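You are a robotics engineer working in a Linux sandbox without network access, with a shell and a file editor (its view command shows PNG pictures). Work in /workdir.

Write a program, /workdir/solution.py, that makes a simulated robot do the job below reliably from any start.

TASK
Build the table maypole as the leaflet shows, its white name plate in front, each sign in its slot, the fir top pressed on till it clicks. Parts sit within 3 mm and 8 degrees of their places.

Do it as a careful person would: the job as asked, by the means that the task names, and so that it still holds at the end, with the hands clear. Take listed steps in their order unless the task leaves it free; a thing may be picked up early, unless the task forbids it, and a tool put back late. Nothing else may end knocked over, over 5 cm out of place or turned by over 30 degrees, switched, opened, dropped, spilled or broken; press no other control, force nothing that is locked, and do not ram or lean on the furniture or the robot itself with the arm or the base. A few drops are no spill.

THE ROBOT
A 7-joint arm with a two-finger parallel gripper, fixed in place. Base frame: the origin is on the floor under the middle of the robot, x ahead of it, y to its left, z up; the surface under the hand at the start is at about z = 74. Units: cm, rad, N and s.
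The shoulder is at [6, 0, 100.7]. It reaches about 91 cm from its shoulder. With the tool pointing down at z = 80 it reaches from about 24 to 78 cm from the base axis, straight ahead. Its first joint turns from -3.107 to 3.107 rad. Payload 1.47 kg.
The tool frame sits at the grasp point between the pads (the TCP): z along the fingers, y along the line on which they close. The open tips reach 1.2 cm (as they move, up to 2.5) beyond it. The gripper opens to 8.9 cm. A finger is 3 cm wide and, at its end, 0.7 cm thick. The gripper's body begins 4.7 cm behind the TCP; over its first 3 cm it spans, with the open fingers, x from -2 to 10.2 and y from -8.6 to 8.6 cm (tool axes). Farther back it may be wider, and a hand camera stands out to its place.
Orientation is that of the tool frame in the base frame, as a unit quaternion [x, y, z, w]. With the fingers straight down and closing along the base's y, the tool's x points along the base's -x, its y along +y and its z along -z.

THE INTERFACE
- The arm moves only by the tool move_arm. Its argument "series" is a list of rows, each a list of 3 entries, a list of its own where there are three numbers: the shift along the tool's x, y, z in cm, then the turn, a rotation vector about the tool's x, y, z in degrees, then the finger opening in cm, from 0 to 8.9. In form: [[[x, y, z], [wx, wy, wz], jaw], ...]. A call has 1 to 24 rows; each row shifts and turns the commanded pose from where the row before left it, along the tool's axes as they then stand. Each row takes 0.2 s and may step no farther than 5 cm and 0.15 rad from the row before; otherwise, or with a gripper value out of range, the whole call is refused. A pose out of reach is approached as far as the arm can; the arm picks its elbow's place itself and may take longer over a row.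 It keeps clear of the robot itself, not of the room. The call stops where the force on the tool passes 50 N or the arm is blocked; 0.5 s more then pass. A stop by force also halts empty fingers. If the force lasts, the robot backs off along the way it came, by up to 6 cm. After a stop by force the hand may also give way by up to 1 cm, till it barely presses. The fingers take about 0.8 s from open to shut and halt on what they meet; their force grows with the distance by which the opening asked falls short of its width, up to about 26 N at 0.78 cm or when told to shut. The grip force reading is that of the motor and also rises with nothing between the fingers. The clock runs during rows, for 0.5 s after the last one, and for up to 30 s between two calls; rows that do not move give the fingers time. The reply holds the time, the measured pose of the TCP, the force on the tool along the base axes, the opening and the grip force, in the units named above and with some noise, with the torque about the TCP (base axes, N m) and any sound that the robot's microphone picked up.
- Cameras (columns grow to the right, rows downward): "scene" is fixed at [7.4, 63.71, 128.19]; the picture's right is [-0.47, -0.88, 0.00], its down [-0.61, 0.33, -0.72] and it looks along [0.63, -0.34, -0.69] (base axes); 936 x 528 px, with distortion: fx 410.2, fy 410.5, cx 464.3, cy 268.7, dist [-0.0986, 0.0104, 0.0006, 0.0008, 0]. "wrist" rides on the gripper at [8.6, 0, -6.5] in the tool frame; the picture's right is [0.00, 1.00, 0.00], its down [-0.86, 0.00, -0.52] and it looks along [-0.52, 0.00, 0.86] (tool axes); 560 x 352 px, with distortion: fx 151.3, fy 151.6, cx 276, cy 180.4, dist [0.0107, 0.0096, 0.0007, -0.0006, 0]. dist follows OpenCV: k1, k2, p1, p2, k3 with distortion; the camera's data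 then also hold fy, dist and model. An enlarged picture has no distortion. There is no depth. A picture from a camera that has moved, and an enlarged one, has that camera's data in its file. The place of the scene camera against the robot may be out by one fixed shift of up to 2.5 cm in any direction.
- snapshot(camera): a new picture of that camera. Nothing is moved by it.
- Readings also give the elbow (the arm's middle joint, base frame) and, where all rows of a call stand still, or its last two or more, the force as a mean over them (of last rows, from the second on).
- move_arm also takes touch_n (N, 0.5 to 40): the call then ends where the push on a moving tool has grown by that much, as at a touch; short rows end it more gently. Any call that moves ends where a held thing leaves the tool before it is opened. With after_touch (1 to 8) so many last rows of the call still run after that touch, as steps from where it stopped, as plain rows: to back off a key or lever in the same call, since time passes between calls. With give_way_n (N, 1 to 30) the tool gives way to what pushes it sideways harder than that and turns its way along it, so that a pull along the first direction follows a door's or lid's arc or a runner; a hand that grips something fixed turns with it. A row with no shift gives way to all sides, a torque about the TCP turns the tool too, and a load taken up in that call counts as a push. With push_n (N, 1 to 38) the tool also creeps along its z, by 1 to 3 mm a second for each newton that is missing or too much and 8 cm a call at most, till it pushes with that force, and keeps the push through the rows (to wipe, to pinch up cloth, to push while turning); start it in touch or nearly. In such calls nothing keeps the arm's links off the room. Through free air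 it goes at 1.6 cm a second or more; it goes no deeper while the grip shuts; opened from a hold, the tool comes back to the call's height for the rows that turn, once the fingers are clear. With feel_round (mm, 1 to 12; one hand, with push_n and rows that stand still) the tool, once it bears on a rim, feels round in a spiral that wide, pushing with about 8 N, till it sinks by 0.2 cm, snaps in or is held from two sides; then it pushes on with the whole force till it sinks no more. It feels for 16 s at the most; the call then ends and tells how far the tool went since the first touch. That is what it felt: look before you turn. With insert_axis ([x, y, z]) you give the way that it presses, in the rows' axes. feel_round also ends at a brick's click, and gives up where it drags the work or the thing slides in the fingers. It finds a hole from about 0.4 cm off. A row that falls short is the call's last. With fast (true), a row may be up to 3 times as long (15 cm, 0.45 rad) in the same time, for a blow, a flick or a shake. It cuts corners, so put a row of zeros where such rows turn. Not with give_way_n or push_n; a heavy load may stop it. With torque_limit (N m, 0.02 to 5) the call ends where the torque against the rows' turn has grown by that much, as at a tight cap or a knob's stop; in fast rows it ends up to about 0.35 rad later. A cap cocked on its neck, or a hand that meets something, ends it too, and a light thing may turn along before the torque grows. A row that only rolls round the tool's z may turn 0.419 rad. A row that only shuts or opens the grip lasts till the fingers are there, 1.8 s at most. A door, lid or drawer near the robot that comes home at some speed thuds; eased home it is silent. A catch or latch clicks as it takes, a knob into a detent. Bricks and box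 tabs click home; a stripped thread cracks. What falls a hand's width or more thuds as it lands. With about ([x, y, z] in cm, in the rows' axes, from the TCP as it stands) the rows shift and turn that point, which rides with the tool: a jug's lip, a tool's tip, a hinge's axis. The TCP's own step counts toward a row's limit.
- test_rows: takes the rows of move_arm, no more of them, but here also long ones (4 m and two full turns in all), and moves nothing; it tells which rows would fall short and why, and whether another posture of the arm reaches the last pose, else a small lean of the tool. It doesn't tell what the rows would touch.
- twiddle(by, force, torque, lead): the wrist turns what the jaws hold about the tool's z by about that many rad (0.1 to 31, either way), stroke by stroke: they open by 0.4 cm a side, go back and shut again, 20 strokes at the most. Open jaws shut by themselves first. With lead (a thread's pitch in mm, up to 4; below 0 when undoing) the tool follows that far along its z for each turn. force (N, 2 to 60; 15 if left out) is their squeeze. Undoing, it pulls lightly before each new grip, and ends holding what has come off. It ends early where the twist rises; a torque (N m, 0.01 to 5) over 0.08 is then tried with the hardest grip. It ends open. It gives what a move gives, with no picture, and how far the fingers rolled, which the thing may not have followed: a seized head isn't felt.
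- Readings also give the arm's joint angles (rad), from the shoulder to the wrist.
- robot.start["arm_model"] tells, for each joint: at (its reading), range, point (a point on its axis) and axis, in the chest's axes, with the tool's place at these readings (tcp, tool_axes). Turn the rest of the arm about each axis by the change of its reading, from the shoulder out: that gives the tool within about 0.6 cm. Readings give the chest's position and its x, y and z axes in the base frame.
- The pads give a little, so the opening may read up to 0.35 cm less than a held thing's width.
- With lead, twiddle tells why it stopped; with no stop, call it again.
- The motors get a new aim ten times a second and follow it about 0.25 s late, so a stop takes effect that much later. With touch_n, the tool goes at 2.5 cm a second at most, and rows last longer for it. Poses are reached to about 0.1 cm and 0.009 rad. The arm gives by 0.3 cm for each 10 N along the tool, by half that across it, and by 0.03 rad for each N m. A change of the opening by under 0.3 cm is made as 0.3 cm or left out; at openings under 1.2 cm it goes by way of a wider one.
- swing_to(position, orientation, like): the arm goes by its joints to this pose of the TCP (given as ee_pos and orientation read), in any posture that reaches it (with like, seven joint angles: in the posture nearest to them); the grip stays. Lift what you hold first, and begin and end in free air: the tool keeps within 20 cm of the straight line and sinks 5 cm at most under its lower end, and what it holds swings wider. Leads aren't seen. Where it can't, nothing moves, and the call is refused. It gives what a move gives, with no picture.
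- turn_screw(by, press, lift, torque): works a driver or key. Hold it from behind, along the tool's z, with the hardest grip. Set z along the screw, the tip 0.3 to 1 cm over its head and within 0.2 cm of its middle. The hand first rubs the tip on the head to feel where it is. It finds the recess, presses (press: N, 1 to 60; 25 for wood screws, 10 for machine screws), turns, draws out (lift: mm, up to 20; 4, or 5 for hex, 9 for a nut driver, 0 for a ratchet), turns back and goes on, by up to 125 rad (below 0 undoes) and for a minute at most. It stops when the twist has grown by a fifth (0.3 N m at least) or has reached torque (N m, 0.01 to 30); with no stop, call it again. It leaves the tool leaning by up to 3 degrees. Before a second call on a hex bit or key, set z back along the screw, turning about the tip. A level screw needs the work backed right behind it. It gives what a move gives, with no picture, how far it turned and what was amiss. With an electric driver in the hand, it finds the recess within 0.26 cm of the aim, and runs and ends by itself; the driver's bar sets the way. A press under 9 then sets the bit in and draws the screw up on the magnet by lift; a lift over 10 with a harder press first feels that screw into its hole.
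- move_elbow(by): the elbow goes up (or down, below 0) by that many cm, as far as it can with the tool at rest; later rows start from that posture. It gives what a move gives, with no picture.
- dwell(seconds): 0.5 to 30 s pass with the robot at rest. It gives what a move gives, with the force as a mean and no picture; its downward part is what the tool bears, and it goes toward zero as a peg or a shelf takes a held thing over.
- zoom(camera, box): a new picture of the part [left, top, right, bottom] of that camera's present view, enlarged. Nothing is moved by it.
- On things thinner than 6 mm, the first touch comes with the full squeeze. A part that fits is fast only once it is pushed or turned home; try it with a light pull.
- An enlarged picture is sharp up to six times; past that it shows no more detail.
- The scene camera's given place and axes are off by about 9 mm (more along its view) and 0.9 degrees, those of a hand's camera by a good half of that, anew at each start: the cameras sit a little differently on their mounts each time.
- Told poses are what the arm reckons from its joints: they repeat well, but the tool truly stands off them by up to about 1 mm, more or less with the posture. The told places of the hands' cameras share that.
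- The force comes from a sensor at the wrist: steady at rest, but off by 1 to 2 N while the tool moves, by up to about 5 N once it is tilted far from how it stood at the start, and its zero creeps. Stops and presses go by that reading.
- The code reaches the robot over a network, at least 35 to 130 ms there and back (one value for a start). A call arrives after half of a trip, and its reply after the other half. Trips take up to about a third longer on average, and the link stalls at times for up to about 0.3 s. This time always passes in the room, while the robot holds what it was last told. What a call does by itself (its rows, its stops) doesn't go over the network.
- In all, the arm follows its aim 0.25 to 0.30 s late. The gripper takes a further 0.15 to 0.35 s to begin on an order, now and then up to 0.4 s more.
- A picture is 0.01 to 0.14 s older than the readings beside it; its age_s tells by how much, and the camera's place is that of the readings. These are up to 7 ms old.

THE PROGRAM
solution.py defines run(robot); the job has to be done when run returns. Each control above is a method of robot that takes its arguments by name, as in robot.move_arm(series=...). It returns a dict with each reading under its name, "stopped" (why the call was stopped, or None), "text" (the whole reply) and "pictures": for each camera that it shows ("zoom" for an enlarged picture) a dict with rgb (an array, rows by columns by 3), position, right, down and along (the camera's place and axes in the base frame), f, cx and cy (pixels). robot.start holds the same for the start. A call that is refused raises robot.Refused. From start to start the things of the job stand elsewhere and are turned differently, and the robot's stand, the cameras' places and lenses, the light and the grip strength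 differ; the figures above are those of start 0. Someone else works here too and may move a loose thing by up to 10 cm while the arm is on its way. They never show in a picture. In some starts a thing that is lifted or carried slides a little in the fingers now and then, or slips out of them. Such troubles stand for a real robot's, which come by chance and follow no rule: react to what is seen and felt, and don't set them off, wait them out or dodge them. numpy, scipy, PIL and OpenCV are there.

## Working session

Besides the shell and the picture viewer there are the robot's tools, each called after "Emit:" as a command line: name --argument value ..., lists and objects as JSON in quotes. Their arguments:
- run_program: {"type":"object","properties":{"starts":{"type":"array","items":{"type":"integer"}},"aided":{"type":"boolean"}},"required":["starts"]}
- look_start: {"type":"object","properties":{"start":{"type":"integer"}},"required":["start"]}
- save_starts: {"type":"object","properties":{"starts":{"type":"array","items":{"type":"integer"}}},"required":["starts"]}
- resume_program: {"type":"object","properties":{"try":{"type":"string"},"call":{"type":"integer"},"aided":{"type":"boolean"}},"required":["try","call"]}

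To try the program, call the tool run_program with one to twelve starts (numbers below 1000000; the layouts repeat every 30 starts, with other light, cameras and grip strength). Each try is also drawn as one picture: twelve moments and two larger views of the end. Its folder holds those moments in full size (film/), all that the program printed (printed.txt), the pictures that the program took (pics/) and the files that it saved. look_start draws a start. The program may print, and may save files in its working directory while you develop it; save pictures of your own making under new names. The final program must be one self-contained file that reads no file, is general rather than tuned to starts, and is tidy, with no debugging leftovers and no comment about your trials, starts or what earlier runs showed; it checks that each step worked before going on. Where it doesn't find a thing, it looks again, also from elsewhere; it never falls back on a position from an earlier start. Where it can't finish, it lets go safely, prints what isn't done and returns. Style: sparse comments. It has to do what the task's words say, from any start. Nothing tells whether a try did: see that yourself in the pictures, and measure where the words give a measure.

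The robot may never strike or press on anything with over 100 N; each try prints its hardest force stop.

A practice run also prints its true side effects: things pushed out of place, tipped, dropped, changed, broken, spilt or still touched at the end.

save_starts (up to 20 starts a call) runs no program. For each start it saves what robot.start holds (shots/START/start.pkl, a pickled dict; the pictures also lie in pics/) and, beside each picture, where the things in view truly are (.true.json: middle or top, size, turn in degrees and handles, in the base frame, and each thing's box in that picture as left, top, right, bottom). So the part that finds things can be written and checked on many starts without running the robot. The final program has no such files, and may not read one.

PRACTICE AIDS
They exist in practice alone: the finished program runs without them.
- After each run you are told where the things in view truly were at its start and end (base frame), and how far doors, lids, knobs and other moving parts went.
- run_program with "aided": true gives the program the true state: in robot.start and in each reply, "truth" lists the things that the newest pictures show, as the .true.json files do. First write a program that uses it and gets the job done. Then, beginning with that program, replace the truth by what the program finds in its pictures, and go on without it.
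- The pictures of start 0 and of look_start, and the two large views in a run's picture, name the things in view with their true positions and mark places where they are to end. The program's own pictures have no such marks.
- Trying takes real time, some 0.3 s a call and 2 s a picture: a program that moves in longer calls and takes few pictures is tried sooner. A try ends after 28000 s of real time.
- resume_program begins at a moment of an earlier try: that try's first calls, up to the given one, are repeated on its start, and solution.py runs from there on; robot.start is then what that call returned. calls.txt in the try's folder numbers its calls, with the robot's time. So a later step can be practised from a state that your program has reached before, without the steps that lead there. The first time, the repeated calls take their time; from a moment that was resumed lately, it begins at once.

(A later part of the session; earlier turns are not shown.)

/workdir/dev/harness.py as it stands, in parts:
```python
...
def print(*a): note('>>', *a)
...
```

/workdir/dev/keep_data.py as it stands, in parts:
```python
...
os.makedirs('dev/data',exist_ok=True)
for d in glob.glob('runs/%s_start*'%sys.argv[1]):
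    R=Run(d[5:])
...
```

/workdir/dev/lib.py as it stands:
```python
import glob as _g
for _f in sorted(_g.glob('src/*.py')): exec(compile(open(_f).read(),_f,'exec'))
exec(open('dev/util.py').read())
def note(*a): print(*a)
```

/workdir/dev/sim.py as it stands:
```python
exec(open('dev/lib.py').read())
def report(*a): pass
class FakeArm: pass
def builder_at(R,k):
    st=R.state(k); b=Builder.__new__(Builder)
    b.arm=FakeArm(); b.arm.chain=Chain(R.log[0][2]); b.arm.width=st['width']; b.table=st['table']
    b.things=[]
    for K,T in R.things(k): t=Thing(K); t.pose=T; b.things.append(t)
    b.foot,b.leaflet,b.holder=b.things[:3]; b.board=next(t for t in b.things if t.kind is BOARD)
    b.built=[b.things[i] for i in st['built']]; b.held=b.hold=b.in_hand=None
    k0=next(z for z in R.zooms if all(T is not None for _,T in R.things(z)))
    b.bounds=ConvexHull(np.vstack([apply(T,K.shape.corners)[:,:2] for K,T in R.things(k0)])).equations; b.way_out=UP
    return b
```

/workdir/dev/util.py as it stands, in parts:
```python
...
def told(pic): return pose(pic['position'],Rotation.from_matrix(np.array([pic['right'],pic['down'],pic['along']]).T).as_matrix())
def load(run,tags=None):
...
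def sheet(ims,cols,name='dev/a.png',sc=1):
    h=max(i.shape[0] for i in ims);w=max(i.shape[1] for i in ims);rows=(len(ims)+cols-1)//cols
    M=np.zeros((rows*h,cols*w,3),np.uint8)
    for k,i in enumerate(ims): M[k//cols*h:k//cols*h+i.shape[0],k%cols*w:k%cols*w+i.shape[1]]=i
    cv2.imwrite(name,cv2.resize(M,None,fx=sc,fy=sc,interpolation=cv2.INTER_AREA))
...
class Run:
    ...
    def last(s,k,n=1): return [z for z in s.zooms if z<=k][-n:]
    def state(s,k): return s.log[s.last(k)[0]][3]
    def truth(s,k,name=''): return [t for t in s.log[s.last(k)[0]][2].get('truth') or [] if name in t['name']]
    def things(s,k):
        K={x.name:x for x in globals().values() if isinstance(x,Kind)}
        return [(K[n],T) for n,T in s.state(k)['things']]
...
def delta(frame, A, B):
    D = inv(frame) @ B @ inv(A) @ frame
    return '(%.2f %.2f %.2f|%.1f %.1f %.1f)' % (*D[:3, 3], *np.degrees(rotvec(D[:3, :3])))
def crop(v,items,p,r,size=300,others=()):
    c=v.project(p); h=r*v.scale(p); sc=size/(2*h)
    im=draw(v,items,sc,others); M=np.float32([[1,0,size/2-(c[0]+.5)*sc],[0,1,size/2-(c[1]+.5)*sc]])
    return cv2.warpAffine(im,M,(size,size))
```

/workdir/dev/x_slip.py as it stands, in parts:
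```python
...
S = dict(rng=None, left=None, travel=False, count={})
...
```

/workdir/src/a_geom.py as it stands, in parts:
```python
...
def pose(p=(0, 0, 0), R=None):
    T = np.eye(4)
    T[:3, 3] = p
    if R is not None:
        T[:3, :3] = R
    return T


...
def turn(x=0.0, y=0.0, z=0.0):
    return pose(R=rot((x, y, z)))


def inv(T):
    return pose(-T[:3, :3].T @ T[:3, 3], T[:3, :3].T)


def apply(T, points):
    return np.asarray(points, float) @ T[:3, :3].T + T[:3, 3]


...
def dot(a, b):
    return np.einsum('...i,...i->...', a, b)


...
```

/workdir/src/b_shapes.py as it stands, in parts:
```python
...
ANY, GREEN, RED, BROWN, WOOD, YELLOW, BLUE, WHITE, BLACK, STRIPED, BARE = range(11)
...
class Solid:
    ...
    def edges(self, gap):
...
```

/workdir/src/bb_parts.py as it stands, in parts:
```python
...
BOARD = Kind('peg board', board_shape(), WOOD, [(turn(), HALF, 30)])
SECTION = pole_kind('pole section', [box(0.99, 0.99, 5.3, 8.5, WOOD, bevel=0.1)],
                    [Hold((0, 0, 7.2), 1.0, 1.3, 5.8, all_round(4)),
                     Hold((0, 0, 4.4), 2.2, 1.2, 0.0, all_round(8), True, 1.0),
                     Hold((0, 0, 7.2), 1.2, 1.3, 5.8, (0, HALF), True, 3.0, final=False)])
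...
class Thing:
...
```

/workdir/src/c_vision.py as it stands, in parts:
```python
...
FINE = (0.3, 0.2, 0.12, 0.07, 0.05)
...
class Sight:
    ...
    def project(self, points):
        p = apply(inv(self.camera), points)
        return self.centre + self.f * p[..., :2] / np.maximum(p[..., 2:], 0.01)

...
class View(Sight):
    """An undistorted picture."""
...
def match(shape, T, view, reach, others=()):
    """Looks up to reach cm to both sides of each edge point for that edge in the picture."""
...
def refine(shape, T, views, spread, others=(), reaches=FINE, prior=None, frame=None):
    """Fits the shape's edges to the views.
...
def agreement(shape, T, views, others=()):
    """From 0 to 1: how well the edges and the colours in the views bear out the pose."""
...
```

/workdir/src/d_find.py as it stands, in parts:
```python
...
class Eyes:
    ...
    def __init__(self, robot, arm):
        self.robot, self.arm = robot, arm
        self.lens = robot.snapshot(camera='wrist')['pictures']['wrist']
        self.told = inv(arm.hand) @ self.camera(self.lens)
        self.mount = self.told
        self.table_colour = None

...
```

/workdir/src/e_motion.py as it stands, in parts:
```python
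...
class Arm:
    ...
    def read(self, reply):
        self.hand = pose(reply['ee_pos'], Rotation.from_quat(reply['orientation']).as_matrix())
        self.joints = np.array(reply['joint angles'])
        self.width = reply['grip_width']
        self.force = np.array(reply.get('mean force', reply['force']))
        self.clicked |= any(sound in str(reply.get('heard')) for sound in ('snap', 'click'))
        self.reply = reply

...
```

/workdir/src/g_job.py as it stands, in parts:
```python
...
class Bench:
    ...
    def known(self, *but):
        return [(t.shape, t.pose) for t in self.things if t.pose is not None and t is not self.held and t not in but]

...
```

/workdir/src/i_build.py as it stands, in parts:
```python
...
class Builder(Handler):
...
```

View /workdir/dev/a.png

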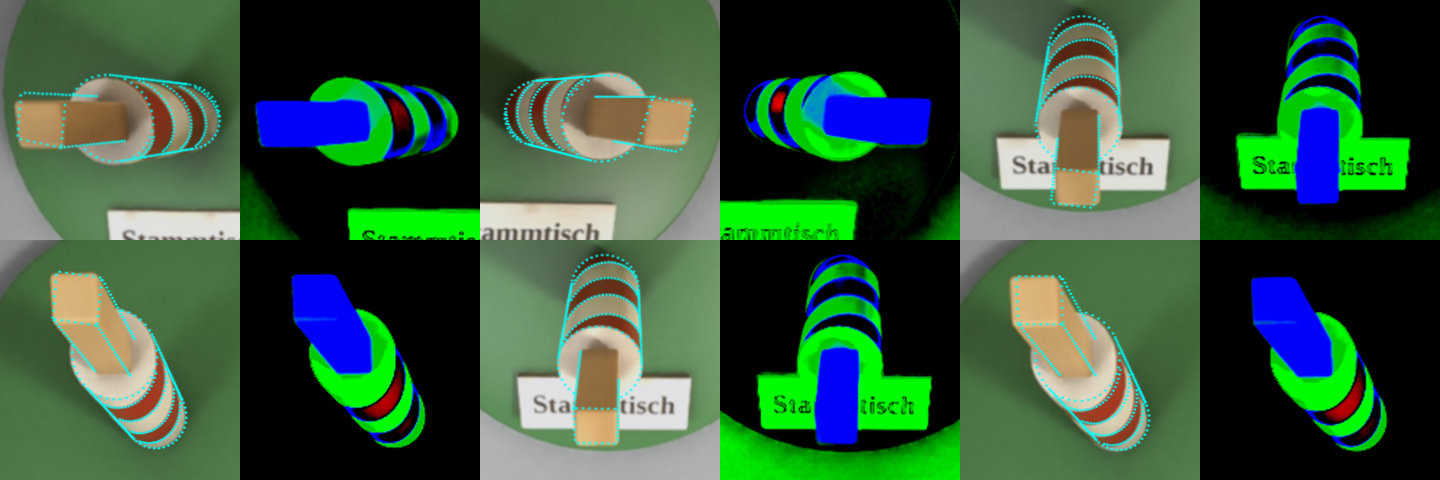

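```bash
cd /workdir && cat > dev/keep_poles.py <<'EOF'
# collects two-view inspections with truth into dev/insp
exec(open('dev/lib.py').read())
import os,re
os.makedirs('dev/insp',exist_ok=True)
for d in sorted(g for n in sys.argv[1:] for g in glob.glob('runs/%s_start*'%n)):
    try: R=Run(d[5:])
    except Exception: continue
    if len(R.files)<len(R.zooms): continue
    for l in R.notes:
        m=re.match(r'\[(\d+) \d+s\]\s+inspect (.*?) (\d\.\d\d) \[(.*?)\]',l)
        if not m: continue
        k=int(m[1]); name=m[2]; mid=np.array(m[4].split(),float); zs=R.last(k,2)
        th=R.things(k); I=[j for j,(K,T) in enumerate(th) if K.name==name and T is not None]
        i=min(I,key=lambda j:np.linalg.norm(apply(th[j][1],th[j][0].shape.middle)-mid))
        tr=[t for z in zs for t in R.truth(z,name)]
        if not tr: continue
        t=min(tr,key=lambda t:np.linalg.norm(mid-t['centre']))
        pics=[(dict(R.log[z][2]['pictures']['zoom']),open(R.files[z],'rb').read()) for z in zs]
        pickle.dump(dict(i=i,state=R.state(k),truth=t,pics=pics),open('dev/insp/%s_%s_%d.pkl'%(name.replace(' ','-'),d[5:],k),'wb'))
print(len(glob.glob('dev/insp/*')))
EOF
python3 dev/keep_poles.py 025 026 028 029 030 031; du -sh dev/insp; ls dev/insp | sed 's/_.*//' | sort | uniq -c
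cat > dev/insp.py <<'EOF'
import os; os.environ['OMP_NUM_THREADS']=os.environ['OPENBLAS_NUM_THREADS']='1'
exec(open('dev/sim.py').read())
def note(*a): pass
cv2.setNumThreads(1)
KINDS={x.name:x for x in list(globals().values()) if isinstance(x,Kind)}
def case(f):
    D=pickle.load(open(f,'rb')); st=D['state']; V=[]
    for p,png in D['pics']:
        pic=dict(p,rgb=cv2.imdecode(np.frombuffer(png,np.uint8),1)[:,:,::-1].copy())
        V.append(View(pic,told(pic)@inv(st['told']),st['mount'],st['tc'],st['width']))
    b=Builder.__new__(Builder); b.table=st['table']; b.things=[]
    for n,T in st['things']: t=Thing(KINDS[n]); t.pose=T; b.things.append(t)
    b.foot,b.leaflet,b.holder=b.things[:3]; b.board=next(t for t in b.things if t.kind is BOARD)
    b.built=[b.things[i] for i in st['built']]; b.held=b.hold=b.in_hand=None
    return b,b.things[D['i']],V,D['truth']
EOF
cat > /tmp/c.py <<'EOF'
exec(open('dev/insp.py').read())
b,part,V,t=case('dev/insp/pole-section_031_start38_99.pkl'); O=b.known(part); S=SECTION.shape
T=pose((49,26,76.4))@turn(z=np.radians(-179))
T=refine(S,T,V,[1,1,.3,1e-3,1e-3,1e-3],O,FINE[1:]); print(T[:3,3])
for v in V:
    p,found,n,w,full,idx=match(S,T,v,0.12,O); e=dot(found-v.project(apply(T,p)),n)
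    J=dot(v.project(apply(T@turn(z=.001),p))-v.project(apply(T,p)),n)/.001
    c=S.edges[idx,15]; vert=abs(S.edges[idx,5])>.9
    for name,m in (('stripe up',(c==RED)&(S.edges[idx,14]>0)),('stripe dn',(c==RED)&(S.edges[idx,14]<0)),('peg v',(c==WOOD)&vert),('peg h',(c==WOOD)&~vert),('body v',(c==STRIPED)&vert),('body h',(c==STRIPED)&~vert)):
        print('%10s w %.1f mean e %.2f  info %.0f pull %.1f'%(name,w[m].sum(),(w*e)[m].sum()/w[m].sum(),(w*J*J)[m].sum(),(w*J*e)[m].sum()))
EOF
python3 /tmp/c.py
```

```text
1170
548M	dev/insp
    114 black-flower-sign
     92 blue-stein-sign
     68 fir-top
     98 green-fir-sign
     55 large-wreath
    110 long-cross-arm
    114 pole-section
     62 pole-tip
     94 red-bell-sign
     98 short-cross-arm
     56 small-wreath
    107 white-heart-sign
    102 yellow-skep-sign
[48.952 26.071 76.462]
 stripe up w 1.8 mean e -0.06  info 16 pull -0.3
 stripe dn w 1.5 mean e -0.00  info 13 pull -0.0
     peg v w 4.7 mean e -0.07  info 587 pull 7.2
     peg h w 2.7 mean e -0.03  info 219 pull -0.3
    body v w 5.2 mean e -0.15  info 7 pull -1.1
    body h w 4.5 mean e -0.19  info 0 pull 0.0
 stripe up w 1.5 mean e 0.35  info 11 pull 1.4
 stripe dn w 1.7 mean e -0.34  info 12 pull 1.5
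     peg v w 0.3 mean e 1.63  info 41 pull 6.1
     peg h w 0.9 mean e -0.23  info 63 pull -1.8
    body v w 2.9 mean e -0.28  info 8 pull -0.7
    body h w 2.0 mean e 0.24  info 0 pull -0.0
```

```bash
cd /workdir && cat >> /tmp/c.py <<'EOF'
ims=[crop(v,[(S,T)],np.array([49,26,83]),2.2,400) for v in V]
T0=T
for r in FINE[1:]*2:
    T=refine(S,T,V,[1,1,.3,1e-3,1e-3,.5],O,(r,)); print(r,delta(T0,T0,T),round(agreement(S,T,V,O),3))
T=T0
for r in FINE[1:]*2:
    T=refine(S,T,V,[1,1,.3,.1,.1,.5],O,(r,)); print(r,delta(T0,T0,T),round(agreement(S,T,V,O),3))
sheet(ims,2)
EOF
python3 /tmp/c.py | tail -16
```

```text
0.2 (-0.01 0.00 -0.00|-0.0 0.0 -0.3) 0.537
0.12 (-0.00 -0.00 0.00|-0.0 0.0 0.7) 0.533
0.07 (-0.00 -0.00 0.00|-0.1 0.0 1.0) 0.534
0.05 (-0.00 -0.01 0.00|-0.1 0.0 1.1) 0.534
0.2 (-0.01 -0.00 -0.00|-0.1 0.1 0.0) 0.532
0.12 (-0.00 -0.01 -0.00|-0.1 0.1 0.8) 0.533
0.07 (-0.00 -0.01 0.00|-0.1 0.1 1.2) 0.536
0.05 (-0.00 -0.01 0.00|-0.1 0.1 1.2) 0.536
0.2 (-0.02 -0.01 -0.00|-0.2 0.1 0.1) 0.531
0.12 (-0.01 -0.02 -0.00|-0.2 0.1 1.0) 0.537
0.07 (-0.00 -0.01 0.00|-0.1 0.1 1.2) 0.537
0.05 (-0.00 -0.01 0.00|-0.1 0.1 1.2) 0.536
0.2 (-0.02 -0.01 -0.00|-0.2 0.2 0.3) 0.533
0.12 (-0.01 -0.02 -0.00|-0.2 0.1 0.9) 0.536
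0.07 (-0.00 -0.01 0.00|-0.1 0.1 1.1) 0.538
0.05 (-0.00 -0.01 0.00|-0.1 0.0 1.2) 0.537
```

View /workdir/dev/a.png

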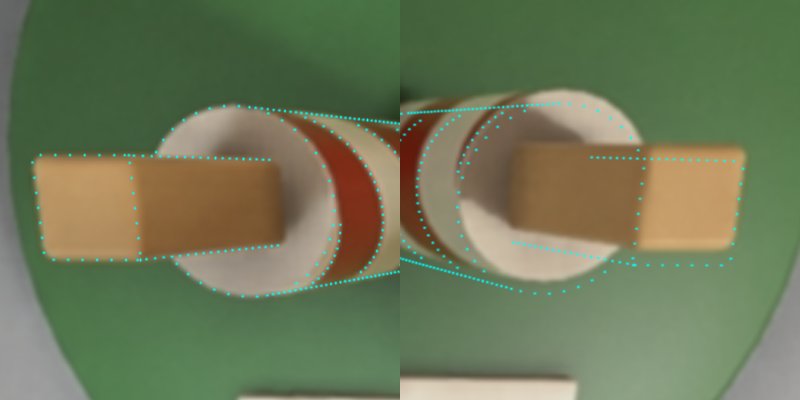

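```bash
cd /workdir && ls && ls src dev && wc -l src/*.py && cat src/a_geom.py src/b_shapes.py src/bb_parts.py
```

```text
dev
pics
runs
shots
solution.py
src
start0
dev:
D.pkl
a.png
b.png
base0.py
build.py
calls.py
col.py
data
dims0.py
ed.py
ev.sh
final_027.py
harness.py
insp
insp.py
keep
keep.py
keep_data.py
keep_poles.py
layouts.pkl
lib.py
m0.png
m1.png
m2.png
m3.png
m4.png
mendstat.py
mont.py
mounts.pkl
mounts2.pkl
mounts3.pkl
phys.py
pic.py
plan_all.py
show.sh
sim.py
simdrop.py
sum.py
survey.py
t1.py
t10.py
t2.py
t3.py
t4.py
t5.py
t6.py
t7.py
t8.py
t9.py
t_inhand.py
t_search.py
util.py
x_drag.py
x_drop.py
x_droponly.py
x_press.py
x_slip.py
zs.py

src:
a_geom.py
b_shapes.py
bb_parts.py
c_vision.py
d_find.py
e_motion.py
f_plan.py
g_job.py
h_hand.py
i_build.py
   174 src/a_geom.py
   160 src/b_shapes.py
   186 src/bb_parts.py
   235 src/c_vision.py
   218 src/d_find.py
   192 src/e_motion.py
   206 src/f_plan.py
   266 src/g_job.py
   183 src/h_hand.py
   345 src/i_build.py
  2165 total
"""Builds the table maypole. Lengths are in cm, angles in rad; poses are 4 x 4 matrices."""
import itertools
from collections import namedtuple

import cv2
import numpy as np
from scipy.optimize import least_squares
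from scipy.sparse.csgraph import dijkstra
from scipy.spatial import ConvexHull, cKDTree
from scipy.spatial.transform import Rotation

UP = np.array([0.0, 0.0, 1.0])
QUARTER, HALF, FULL = np.pi / 2, np.pi, 2 * np.pi
TABLE = 74.0
OPEN = 8.9
BERTH = 0.45  # kept from tall things, which tip over unfelt
CAMERA = np.array([8.6, 0.0, -6.5])  # in the tool's frame
LEVERS = np.array([55, 55, 30, 45, 25, 28, 12.0])  # about how far the hand goes for a rad of each joint
DICE = np.random.default_rng(0)  # so that a plan that failed is not simply repeated


class Trouble(Exception):
    """A step did not work out and may be tried again."""


class NoWay(Trouble):
    """The arm cannot get there; it has not moved."""


class BadGrip(Trouble):
    """The held part has to be put down and taken anew."""


class Lost(Trouble):
    """A part was looked for everywhere in vain."""


# ---------------------------------------------------------------- geometry

def pose(p=(0, 0, 0), R=None):
    T = np.eye(4)
    T[:3, 3] = p
    if R is not None:
        T[:3, :3] = R
    return T


def rot(vector):
    return cv2.Rodrigues(np.asarray(vector, float))[0]


def rotvec(R):
    return Rotation.from_matrix(R).as_rotvec()


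def shift(x=0.0, y=0.0, z=0.0):
    return pose((x, y, z))


def turn(x=0.0, y=0.0, z=0.0):
    return pose(R=rot((x, y, z)))


def inv(T):
    return pose(-T[:3, :3].T @ T[:3, 3], T[:3, :3].T)


def apply(T, points):
    return np.asarray(points, float) @ T[:3, :3].T + T[:3, 3]


def unit(v):
    return v / np.maximum(np.linalg.norm(v, axis=-1, keepdims=True), 1e-12)


def dot(a, b):
    return np.einsum('...i,...i->...', a, b)


def wrap(angle, period=2 * np.pi):
    return (angle + period / 2) % period - period / 2


def heading(v):
    return np.arctan2(v[1], v[0])


def azimuth(H):
    """Where the hand's camera side points."""
    return heading(H[:3, 1]) + QUARTER


def lean(T):
    return np.arccos(np.clip(T[2, 2], -1, 1))


def apart(A, B):
    """Distance and angle between two poses."""
    return np.linalg.norm(A[:3, 3] - B[:3, 3]), np.linalg.norm(rotvec(A[:3, :3].T @ B[:3, :3]))


def blend(A, B, t):
    return pose(A[:3, 3] + t * (B[:3, 3] - A[:3, 3]), A[:3, :3] @ rot(t * rotvec(A[:3, :3].T @ B[:3, :3])))


def hand_pose(p, side, tilt=0.0):
    """Fingers down, the camera towards that side, the fingers leaning that way by tilt."""
    return pose(p) @ turn(z=side) @ turn(y=-tilt) @ turn(x=np.pi)


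def ramp(x, zero, one):
    return np.clip((x - zero) / (one - zero), 0, 1)


def grid(*axes):
    return np.array(list(itertools.product(*axes)), float)


class Chain:
    """Kinematics of the arm."""

    def __init__(self, start):
        model = start['arm_model']
        chest = pose(start['chest position'], np.array(start['chest axes']).T)
        self.at = np.array(model['at'])
        self.low, self.high = np.array(model['range']).T
        self.points = apply(chest, model['point'])
        self.axes = unit(np.array(model['axis']) @ chest[:3, :3].T)
        self.tool = chest @ pose(model['tcp'], Rotation.from_matrix(np.array(model['tool_axes']).T).as_matrix())
        self.shoulder = self.points[0]

    def forward(self, q):
        """The tool's pose, and a point and the axis of each joint."""
        R, p = np.eye(3), np.zeros(3)
        points, axes = np.empty((7, 3)), np.empty((7, 3))
        for i in range(7):
            points[i], axes[i] = R @ self.points[i] + p, R @ self.axes[i]
            R = R @ rot(self.axes[i] * (q[i] - self.at[i]))
            p = points[i] - R @ self.points[i]
        return pose(p, R) @ self.tool, points, axes

    def bearing(self, p):
        return heading(np.asarray(p)[:2] - self.shoulder[:2])

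    def range(self, p):
        return np.linalg.norm((p - self.shoulder)[..., :2], axis=-1)

    def allows(self, q):
        spare = np.array([0.2, 0.15, 0.2, 0.3, 0.3, 0.3, 0.35])
        return np.all(q > self.low + spare) and np.all(q < self.high - spare) and q[3] > 0.56 and q[5] > 0.12

    def solve(self, T, q=None, strict=True):
        """Joints that reach T with the elbow up and room to spare, or None."""
        if np.linalg.norm(T[:3, 3] - 24.7 * T[:3, 2] - self.shoulder) > 73:
            return None
        fresh = q is None
        if fresh:
            q = np.array([self.bearing(T[:3, 3] - 22 * T[:3, 2]), 0.3, 0, 1.7, 0, 1.1, 0])
            first = self.forward(q)[0]
            q[6] = wrap(heading(first[:3, 1]) - heading(T[:3, 1]))
        q = np.array(q, float)
        q[2] = 0.0
        free = [0, 1, 3, 4, 5, 6]
        for _ in range(30):
            now, points, axes = self.forward(q)
            error = np.r_[(T[:3, 3] - now[:3, 3]) / 30, cv2.Rodrigues(T[:3, :3] @ now[:3, :3].T)[0].ravel()]
            if error @ error < 1e-7:
                if fresh:
                    q[6] = wrap(q[6])
                return q if self.allows(q) or not strict else None
            J = np.hstack([np.cross(axes, now[:3, 3] - points) / 30, axes]).T[:, free]
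            step = np.linalg.solve(J.T @ J + 1e-3 * np.eye(6), J.T @ error)
            q[free] += step * min(1.0, 0.5 / np.abs(step).max())
        return None


# ---------------------------------------------------------------- shapes

ANY, GREEN, RED, BROWN, WOOD, YELLOW, BLUE, WHITE, BLACK, STRIPED, BARE = range(11)


def circle(radius, z, n=40):
    a = np.arange(n) * 2 * np.pi / n
    return np.c_[radius * np.cos(a), radius * np.sin(a), np.full(n, z)]


def rectangle(sx, sy, z, x=0.0, y=0.0):
    return np.array([[x + i * sx / 2, y + j * sy / 2, z] for i, j in ((1, 1), (-1, 1), (-1, -1), (1, -1))])


def spaced(a, b, gap):
    n = max(1, int(np.linalg.norm(b - a) / gap + 0.47))
    return a + (b - a) * ((np.arange(n) + 0.5) / n)[:, None]


class Solid:
    """A convex body between two like polygons. Its edges count in a fit with the given weight."""

    def __init__(self, low, high, colour, bevel=0.0, weight=1.0, capped=True):
        self.low, self.high = low, high
        self.colour, self.bevel, self.weight, self.capped = colour, bevel, weight, capped
        self.smooth = len(low) > 7
        self.corners = np.vstack([low, high])
        self.middle = self.corners.mean(0)
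        self.radius = np.linalg.norm(self.corners - self.middle, axis=1).max()
        cap = np.cross(low[1] - low[0], low[2] - low[1])
        normals = unit(np.vstack([np.cross(np.roll(low, -1, 0) - low, high - low), cap, cap]))
        anchors = np.vstack([low, low[0], high[0]])
        self.normals = normals * np.sign(dot(normals, anchors - self.middle))[:, None]
        self.offsets = dot(self.normals, anchors)

    def edges(self, gap):
        n, rows = len(self.low), []
        for i in range(n):
            lines = [(self.low[i], self.high[i], (i - 1) % n, not self.smooth)]
            if self.capped:
                lines += [(ring[i], ring[(i + 1) % n], n + k, True) for k, ring in enumerate((self.low, self.high))]
            for a, b, other, sharp in lines:
                n1, n2 = self.normals[i], self.normals[other]
                points = spaced(a, b, gap)
                weight = self.weight * np.linalg.norm(b - a) / len(points)
                rows.append(edge_rows(points, unit(b - a), n1, n2, -n1 - n2, self.colour, weight, sharp,
                                      self.bevel * sharp))
        return np.vstack(rows)

    def skin(self, gap, rng):
        """Points spread over the surface, with their normals."""
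        low, high, n = self.low, self.high, len(self.low)
        low2, high2, side = np.roll(low, -1, 0), np.roll(high, -1, 0), np.arange(n)
        fans = [(low, low2, high, side), (high, high2, low2, side)]
        if self.capped:
            fans += [(low, low2, np.tile(low.mean(0), (n, 1)), np.full(n, n)),
                     (high, high2, np.tile(high.mean(0), (n, 1)), np.full(n, n + 1))]
        a, b, c, face = (np.concatenate(column) for column in zip(*fans))
        area = np.cumsum(np.linalg.norm(np.cross(b - a, c - a), axis=1) / 2)
        count = int(area[-1] / gap ** 2) + 1
        k = np.searchsorted(area, (np.arange(count) + 0.5) / count * area[-1])
        s, t = np.sqrt(rng.random((count, 1))), rng.random((count, 1))
        return a[k] + s * (b[k] - a[k] + t * (c[k] - b[k])), self.normals[face[k]]

    def distance(self, points):
        """A lower bound of the distance; below zero inside."""
        return (points @ self.normals.T - self.offsets).max(1)

    def hides(self, eye, points, grow):
        rays = eye - points
        off = np.linalg.norm(np.cross(self.middle - points, unit(rays)), axis=1)
        near = np.flatnonzero(off < self.radius + grow)
        hidden = np.zeros(len(points), bool)
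        if len(near):
            rate = rays[near] @ self.normals.T
            t = (self.offsets + grow - points[near] @ self.normals.T) / np.where(rate == 0, 1e-12, rate)
            enter = np.where(rate < 0, t, 0).max(1, initial=0)
            hidden[near] = enter < np.where(rate >= 0, t, 1).min(1, initial=1)
        return hidden


def edge_rows(points, tangent, n1, n2, inward, colour, weight, sharp=True, bevel=0.0):
    vectors = [np.broadcast_to(v, points.shape) for v in (tangent, n1, n2, unit(inward))]
    return np.hstack([points, *vectors, np.tile([colour, weight, sharp, bevel], (len(points), 1))])


def box(sx, sy, z0, z1, colour, x=0.0, y=0.0, **options):
    return Solid(rectangle(sx, sy, z0, x, y), rectangle(sx, sy, z1, x, y), colour, **options)


def cone(r0, z0, r1, z1, colour, n=40, **options):
    return Solid(circle(r0, z0, n), circle(r1, z1, n), colour, **options)


def rod(a, b, radius, colour, **options):
    u = unit(np.cross(b - a, UP))
    ring = circle(radius, 0, 8)[:, :2] @ np.array([u, unit(np.cross(b - a, u))])
    return Solid(a + ring, b + ring, colour, capped=False, **options)


def rim(outline, normal=UP, gap=0.12, weight=1.0):
    """Edges of a hole in a flat face."""
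    rows = []
    for a, b in zip(outline, np.roll(outline, -1, 0)):
        points = spaced(a, b, gap)
        rows.append(edge_rows(points, unit(b - a), normal, normal, (a + b) / 2 - outline.mean(0), ANY,
                              weight * np.linalg.norm(b - a) / len(points)))
    return np.vstack(rows)


class Shape:
    """A thing as the cameras see it: edges, coloured surface points and the solids that hide them."""

    def __init__(self, solids, marks=(), paint=None, gap=0.15):
        self.solids = solids
        self.corners = np.vstack([s.corners for s in solids])
        self.middle = (self.corners.min(0) + self.corners.max(0)) / 2
        self.radius = np.linalg.norm(self.corners - self.middle, axis=1).max()
        self.edges = np.vstack([s.edges(gap) for s in solids] + list(marks))
        self.edges = self.edges[self.edges[:, 16] > 0]
        rng = np.random.default_rng(0)
        skins = [s.skin(1.7 * gap, rng) for s in solids]
        points, normals = (np.vstack(column) for column in zip(*skins))
        colours = np.concatenate([np.full(len(p), s.colour) for s, (p, _) in zip(solids, skins)])
        if paint:
            colours = paint(points, normals, colours)
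        keep = rng.permutation(np.flatnonzero(self.distance(points + 0.02 * normals) > 0))
        self.points, self.normals, self.colours = points[keep], normals[keep], colours[keep]
        cloud = np.vstack([self.corners, self.edges[:, :3], self.points])
        self.cloud = cloud[np.unique(np.round(cloud / (3 * gap)), axis=0, return_index=True)[1]]

    def distance(self, points):
        return np.min([s.distance(points) for s in self.solids], axis=0)

    def bottom(self, T):
        return apply(T, self.corners)[:, 2].min()

    def top(self, T):
        return apply(T, self.corners)[:, 2].max()

    def hides(self, eye, points, grow=-0.012):
        return np.any([s.hides(eye, points, grow) for s in self.solids], axis=0)


def pole_shape(top, body=5.5, radius=1.107, pitch=2.68, phase=1.75, share=0.49):
    """A white rod with one red band wound round it, and the given top."""
    marks = []
    for start, inward in ((0.0, UP), (share, -UP)):
        z = np.arange(0.15, body - 0.15, 0.04)
        a = 2 * np.pi * (z / pitch - start) - phase
        out = np.c_[np.cos(a), np.sin(a), 0 * a]
        tangent = unit(np.cross(UP, out) * 2 * np.pi * radius + pitch * UP)
        marks.append(edge_rows(radius * out + np.outer(z, UP), tangent, out, out, inward, RED, 0.1))

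    def paint(p, n, colours):
        band = (p[:, 2] / pitch - (np.arctan2(p[:, 1], p[:, 0]) + phase) / (2 * np.pi)) % 1 < share
        return np.where(colours == STRIPED, np.where(band & (np.abs(n[:, 2]) < 0.5), RED, WHITE), colours)
    return Shape([cone(radius, 0, radius, body, STRIPED)] + top, marks, paint)


def foot_shape():
    return Shape([cone(6.98, 0, 6.98, 0.65, BLACK, 96, weight=0.3), cone(6.99, 0.65, 6.98, 1.68, GREEN, 96, weight=0.5),
                  cone(6.95, 1.68, 2, 2.35, GREEN, 24, weight=0), box(1, 1, 2.35, 4.17, WOOD, bevel=0.1, weight=2),
                  box(6.23, 2.2, 2.35, 2.51, WHITE, y=-4.3, bevel=0.04)], gap=0.2)


def board_shape():
    pegs = [Solid(circle(0.42, 1.15, 12) + (x, 0, 0), circle(0.42, 2.35, 12) + (x, 0, 0), WOOD) for x in (-6.5, 6.5)]
    return Shape([box(19.9, 5.9, 0, 1.15, WOOD)] + pegs, gap=0.2)


def leaflet_shape():
    sheet = np.array([(-21, -9.6, 0.45), (21, -9.6, 0.45), (21, 5.4, 26.5), (-21, 5.4, 26.5)])
    prop = np.array([(0, -9.0, 0), (0, 9.65, 0), (0, 2.5, 20)])
    return Shape([Solid(sheet, sheet + (0, 0.1, -0.05), WHITE),
                  Solid(prop - (17, 0, 0), prop + (17, 0, 0), ANY, weight=0)], gap=0.4)


def arm_shape(length, slots):
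    holes = [rectangle(1.1, 1.1, 1.18)] + [rectangle(1.5, 0.7, 1.18, x) for x in slots]
    return Shape([box(length - 0.08, 1.97, 0, 1.18, BROWN)], [rim(hole) for hole in holes])


def sign_shape(colour):
    half = [(1.19, 0, 1.1), (1.7, 0, 2.27), (1.7, 0, 4.48)]
    face = np.array(half + [(0, 0, 4.98)] + [(-x, y, z) for x, y, z in half[::-1]])

    def paint(p, n, colours):
        return np.where((np.abs(p[:, 0]) < 1.25) & (np.abs(p[:, 2] - 3.05) < 1.35), ANY, colours)
    shape = Shape([Solid(face - (0, 0.295, 0), face + (0, 0.295, 0), colour, bevel=0.06),
                   box(1.38, 0.59, 0, 1.1, WOOD, bevel=0.06)], paint=paint, gap=0.11)
    shape.cloud[:, 0] *= 0.85  # a sign yields a little in its slot
    return shape


def wreath_shape(radius):
    tube = circle(0.545, 0, 10)[:, [0, 2, 1]] + (radius, 0, 0.6)
    ring = [Solid(apply(turn(z=a), tube), apply(turn(z=a + np.pi / 8), tube), GREEN, capped=False, weight=0.2)
            for a in np.arange(16) * np.pi / 8]
    spokes = [rod(*apply(turn(z=a), [(0.9, 0, 1.6), (radius - 0.17, 0, 1.16)]), 0.12, RED, weight=0.4)
              for a in (np.arange(4) + 0.5) * np.pi / 2]
    return Shape([cone(0.9, 0, 0.9, 2.8, WHITE)] + ring + spokes, [rim(circle(0.54, 2.8))])


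def fir_shape():
    return Shape([cone(1.0, 0, 1.0, 1.6, BROWN), cone(1.8, 1.6, 1.8, 1.86, GREEN), cone(1.8, 1.86, 1.1, 2.9, GREEN),
                  cone(1.5, 2.9, 0.7, 4.2, GREEN), cone(1.0, 4.2, 0.06, 5.8, GREEN)], gap=0.12)


def tip_reach(jaw):
    """How far the finger tips stand beyond the TCP."""
    return np.sqrt(5.5 ** 2 - (jaw / 2 - 0.9) ** 2) - 3.0


def finger_poses(jaw):
    return [turn(z=a) @ shift(0, jaw / 2, tip_reach(jaw)) for a in (0, np.pi)]


FINGER = Shape([box(3.2, 0.8, -4, 0, BLACK, y=0.4), box(3.2, 1.5, -6, -2, BLACK, y=0.75)], gap=0.5)


# ---------------------------------------------------------------- the kit

# The pads close on point, reach depth beyond it and stay above floor; only a final hold serves to set the part.
# The hand comes from the part's top, or from where the turn side takes the top.
Hold = namedtuple('Hold', 'point width depth floor yaws round cost final side', defaults=(False, 0.0, True, pose()))


def all_round(n):
    return tuple(np.arange(n) * FULL / n)


class Kind:
    """A sort of thing: its telling colour, the ways it may lie, its symmetry and how it may be held.

    A rest is a turn, the angle after which its heading repeats, and the number of headings to try.
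    """

    def __init__(self, name, shape, colour, rests, folds=1, holds=()):
        self.name, self.shape, self.colour, self.folds, self.holds = name, shape, colour, folds, holds
        self.round = any(hold.round for hold in holds)
        self.ups = np.array([R[2, :3] for R, _, _ in rests])
        self.rests = [self.grounded(turn(z=k * period / n) @ R) for R, period, n in rests for k in range(n)]

    def grounded(self, T):
        """The pose shifted so that the thing rests on the origin."""
        return shift(*-apply(T, self.shape.middle)[:2], -self.shape.bottom(T)) @ T

    def levelled(self, T):
        """The pose turned into the nearest rest."""
        ups = apply(turn(z=heading(T[2]) + np.pi), self.ups) if self.round else self.ups
        up = T[:3, :3] @ ups[np.argmax(ups @ T[2, :3])]
        centre = pose(apply(T, self.shape.middle))
        return centre @ turn(*unit(np.cross(up, UP)) * np.arccos(min(up[2], 1))) @ inv(centre) @ T


def pole_kind(name, top, holds):
    rests = [(turn(), FULL, 8)] + [(turn(y=QUARTER) @ turn(z=k * FULL / 3), FULL, 20) for k in range(3)]
    return Kind(name, pole_shape(top), RED, rests, 4, holds)


def arm_kind(name, length, slots):
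    rests = [(turn(), HALF, int(1.6 * length)), (turn(x=QUARTER), HALF, int(1.6 * length)), (turn(x=-QUARTER), HALF, 0)]
    places = np.arange(-3, 4) * (length / 6 - 0.6)
    holds = [Hold((x, 0, 0.7), 2.0, 0.52, 0.0, (0, HALF), cost=0.1 * abs(x), final=x == 0) for x in places]
    holds += [Hold((x, -0.5 * way, 0.59), 1.2, 0.35, 0.0, (0, HALF), False, 0.1 * abs(x), False, turn(x=way * QUARTER))
              for x in places for way in (1, -1)]
    return Kind(name, arm_shape(length, slots), BROWN, rests, 2, holds)


def sign_kind(name, colour):
    rests = [(turn(), HALF, 0), (turn(x=QUARTER), FULL, 20), (turn(x=-QUARTER), FULL, 0)]
    rests += [(turn(y=way * a), FULL, 12 * (way > 0)) for a in (1.15, QUARTER, 2.855) for way in (1, -1)]
    holds = [Hold((0, 0, 3.6), 3.4, 0.5, 0.0, (QUARTER, -QUARTER)),
             Hold((0, 0, 3.5), 0.6, 1.25, 0.0, (0, HALF), cost=0.8)]
    holds += [Hold((0, 0, 2.49), 5.0, 0.5, 0.0, (0, HALF), cost=5, final=False, side=turn(x=QUARTER))]
    return Kind(name, sign_shape(colour), colour, rests, 2, holds)


def wreath_kind(name, radius, overturned):
    rests = [(turn(), QUARTER, 6), (turn(y=HALF), QUARTER, 6)]
    rests += [(turn(y=overturned) @ turn(z=a), FULL, 12) for a in (0, QUARTER / 2)]
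    holds = [Hold((0, 0, 2.4), 1.8, 0.55, 1.8, all_round(16), True),
             Hold((0, 0, 0.4), 1.8, 0.5, 0.0, all_round(8), False, 1.0, False, turn(x=HALF)),
             Hold((0, 0, 0.6), 2 * radius + 1.1, 0.8, 0.0, all_round(8), True, 2.0, False)]
    holds += [Hold(apply(turn(z=a), (0, -radius, 0.6)), 1.1, 0.6, 0.0, (0, HALF), False, 1.0, False,
                   turn(z=a) @ turn(x=QUARTER)) for a in all_round(16)]
    return Kind(name, wreath_shape(radius), GREEN, rests, 4, [hold for hold in holds if hold.width < OPEN - 1])


FOOT = Kind('foot', foot_shape(), GREEN, [(turn(), FULL, 24)])
LEAFLET = Kind('leaflet', leaflet_shape(), WHITE, [(turn(), FULL, 0)])
HOLDER = Kind('sign holder', Shape([box(19.94, 9.94, 0, 1.6, WOOD)], gap=0.2), WOOD, [(turn(), HALF, 30)])
BOARD = Kind('peg board', board_shape(), WOOD, [(turn(), HALF, 30)])
SECTION = pole_kind('pole section', [box(0.99, 0.99, 5.3, 8.5, WOOD, bevel=0.1)],
                    [Hold((0, 0, 7.2), 1.0, 1.3, 5.8, all_round(4)),
                     Hold((0, 0, 4.4), 2.2, 1.2, 0.0, all_round(8), True, 1.0),
                     Hold((0, 0, 7.2), 1.2, 1.3, 5.8, (0, HALF), True, 3.0, final=False)])
TIP = pole_kind('pole tip', [cone(0.5, 5.5, 0.5, 12.3, WOOD, weight=0.5), cone(0.5, 12.3, 0.35, 12.5, WOOD, weight=0.2)],
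                [Hold((0, 0, 7.2), 1.0, 1.3, 5.8, all_round(16), True),
                 Hold((0, 0, 4.4), 2.2, 1.2, 0.0, all_round(8), True, 1.0)])
DOWEL = Shape([cone(0.5, 0, 0.5, 1.7, WOOD, capped=False)], gap=0.1)
LONG_ARM = arm_kind('long cross arm', 22.0, (-9, -4.6, 4.6, 9))
SHORT_ARM = arm_kind('short cross arm', 13.2, (-4.6, 4.6))
BELL, SKEP, STEIN, TREE, HEART, FLOWER = SIGNS = [
    sign_kind('red bell sign', RED), sign_kind('yellow skep sign', YELLOW), sign_kind('blue stein sign', BLUE),
    sign_kind('green fir sign', GREEN), sign_kind('white heart sign', WHITE), sign_kind('black flower sign', BLACK)]
LARGE_WREATH, SMALL_WREATH = WREATHS = wreath_kind('large wreath', 3.68, 2.63), wreath_kind('small wreath', 2.27, 2.34)
FIR_TOP = Kind('fir top', fir_shape(), GREEN, [(turn(), FULL, 1), (turn(y=1.985), FULL, 20), (turn(y=1.107), FULL, 20)],
               24, [Hold((0, 0, 1.73), 3.6, 1.25, 0.3, all_round(16), True)])
POLES = (SECTION, TIP)
ARMS = (LONG_ARM, SHORT_ARM)
SLABS = (HOLDER, BOARD, *ARMS)
HOLDER_SLOTS = [shift(x, y, 0.5) for x in (-6.8, 0, 6.8) for y in (-3.2, 3.2)]
BOARD_PEGS = [shift(x, 0, 1.2) @ turn(z=a) for x in (-6.5, 0, 6.5) for a in all_round(4)]
# Once found, the tip is followed without its stripes and the holder with its slots.
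FOLLOWED_AS = {TIP: Shape(TIP.shape.solids),
               HOLDER: Shape(HOLDER.shape.solids, [rim(apply(T, rectangle(1.6, 0.8, 1.1))) for T in HOLDER_SLOTS])}

# The leaflet's steps: the part, the step that brought the part it goes on (0 is the foot, None the sign holder),
# its seat on that part, and how far it slides in.
Step = namedtuple('Step', 'kind on seat depth')
STEPS = [Step(SECTION, 0, shift(z=2.4), 1.8), Step(LONG_ARM, 1, shift(z=5.5), 3.0),
         Step(SKEP, 2, shift(-4.6, 0, 0.1), 1.1), Step(HEART, 2, shift(4.6, 0, 0.1), 1.1),
         Step(STEIN, 2, shift(-9, 0, 0.1), 1.1), Step(TREE, 2, shift(9, 0, 0.1), 1.1),
         Step(SECTION, 1, shift(z=6.7), 1.8), Step(SHORT_ARM, 7, shift(z=5.5), 3.0),
         Step(BELL, 8, shift(-4.6, 0, 0.1), 1.1), Step(FLOWER, 8, shift(4.6, 0, 0.1), 1.1),
         Step(TIP, 7, shift(z=6.7), 1.8), Step(LARGE_WREATH, 11, shift(z=5.5), 7.0),
         Step(SMALL_WREATH, 11, shift(z=8.3), 4.2), Step(FIR_TOP, 11, shift(z=11.1), 1.4)]


class Thing:
    def __init__(self, kind):
        self.kind = kind
        self.shape = FOLLOWED_AS.get(kind, kind.shape)
        self.pose = self.hint = None
        self.handled, self.missing, self.touch_ups = False, False, 0

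    @property
    def middle(self):
        return apply(self.pose, self.shape.middle)

    def lose(self):
        self.hint, self.pose = self.middle, None
```

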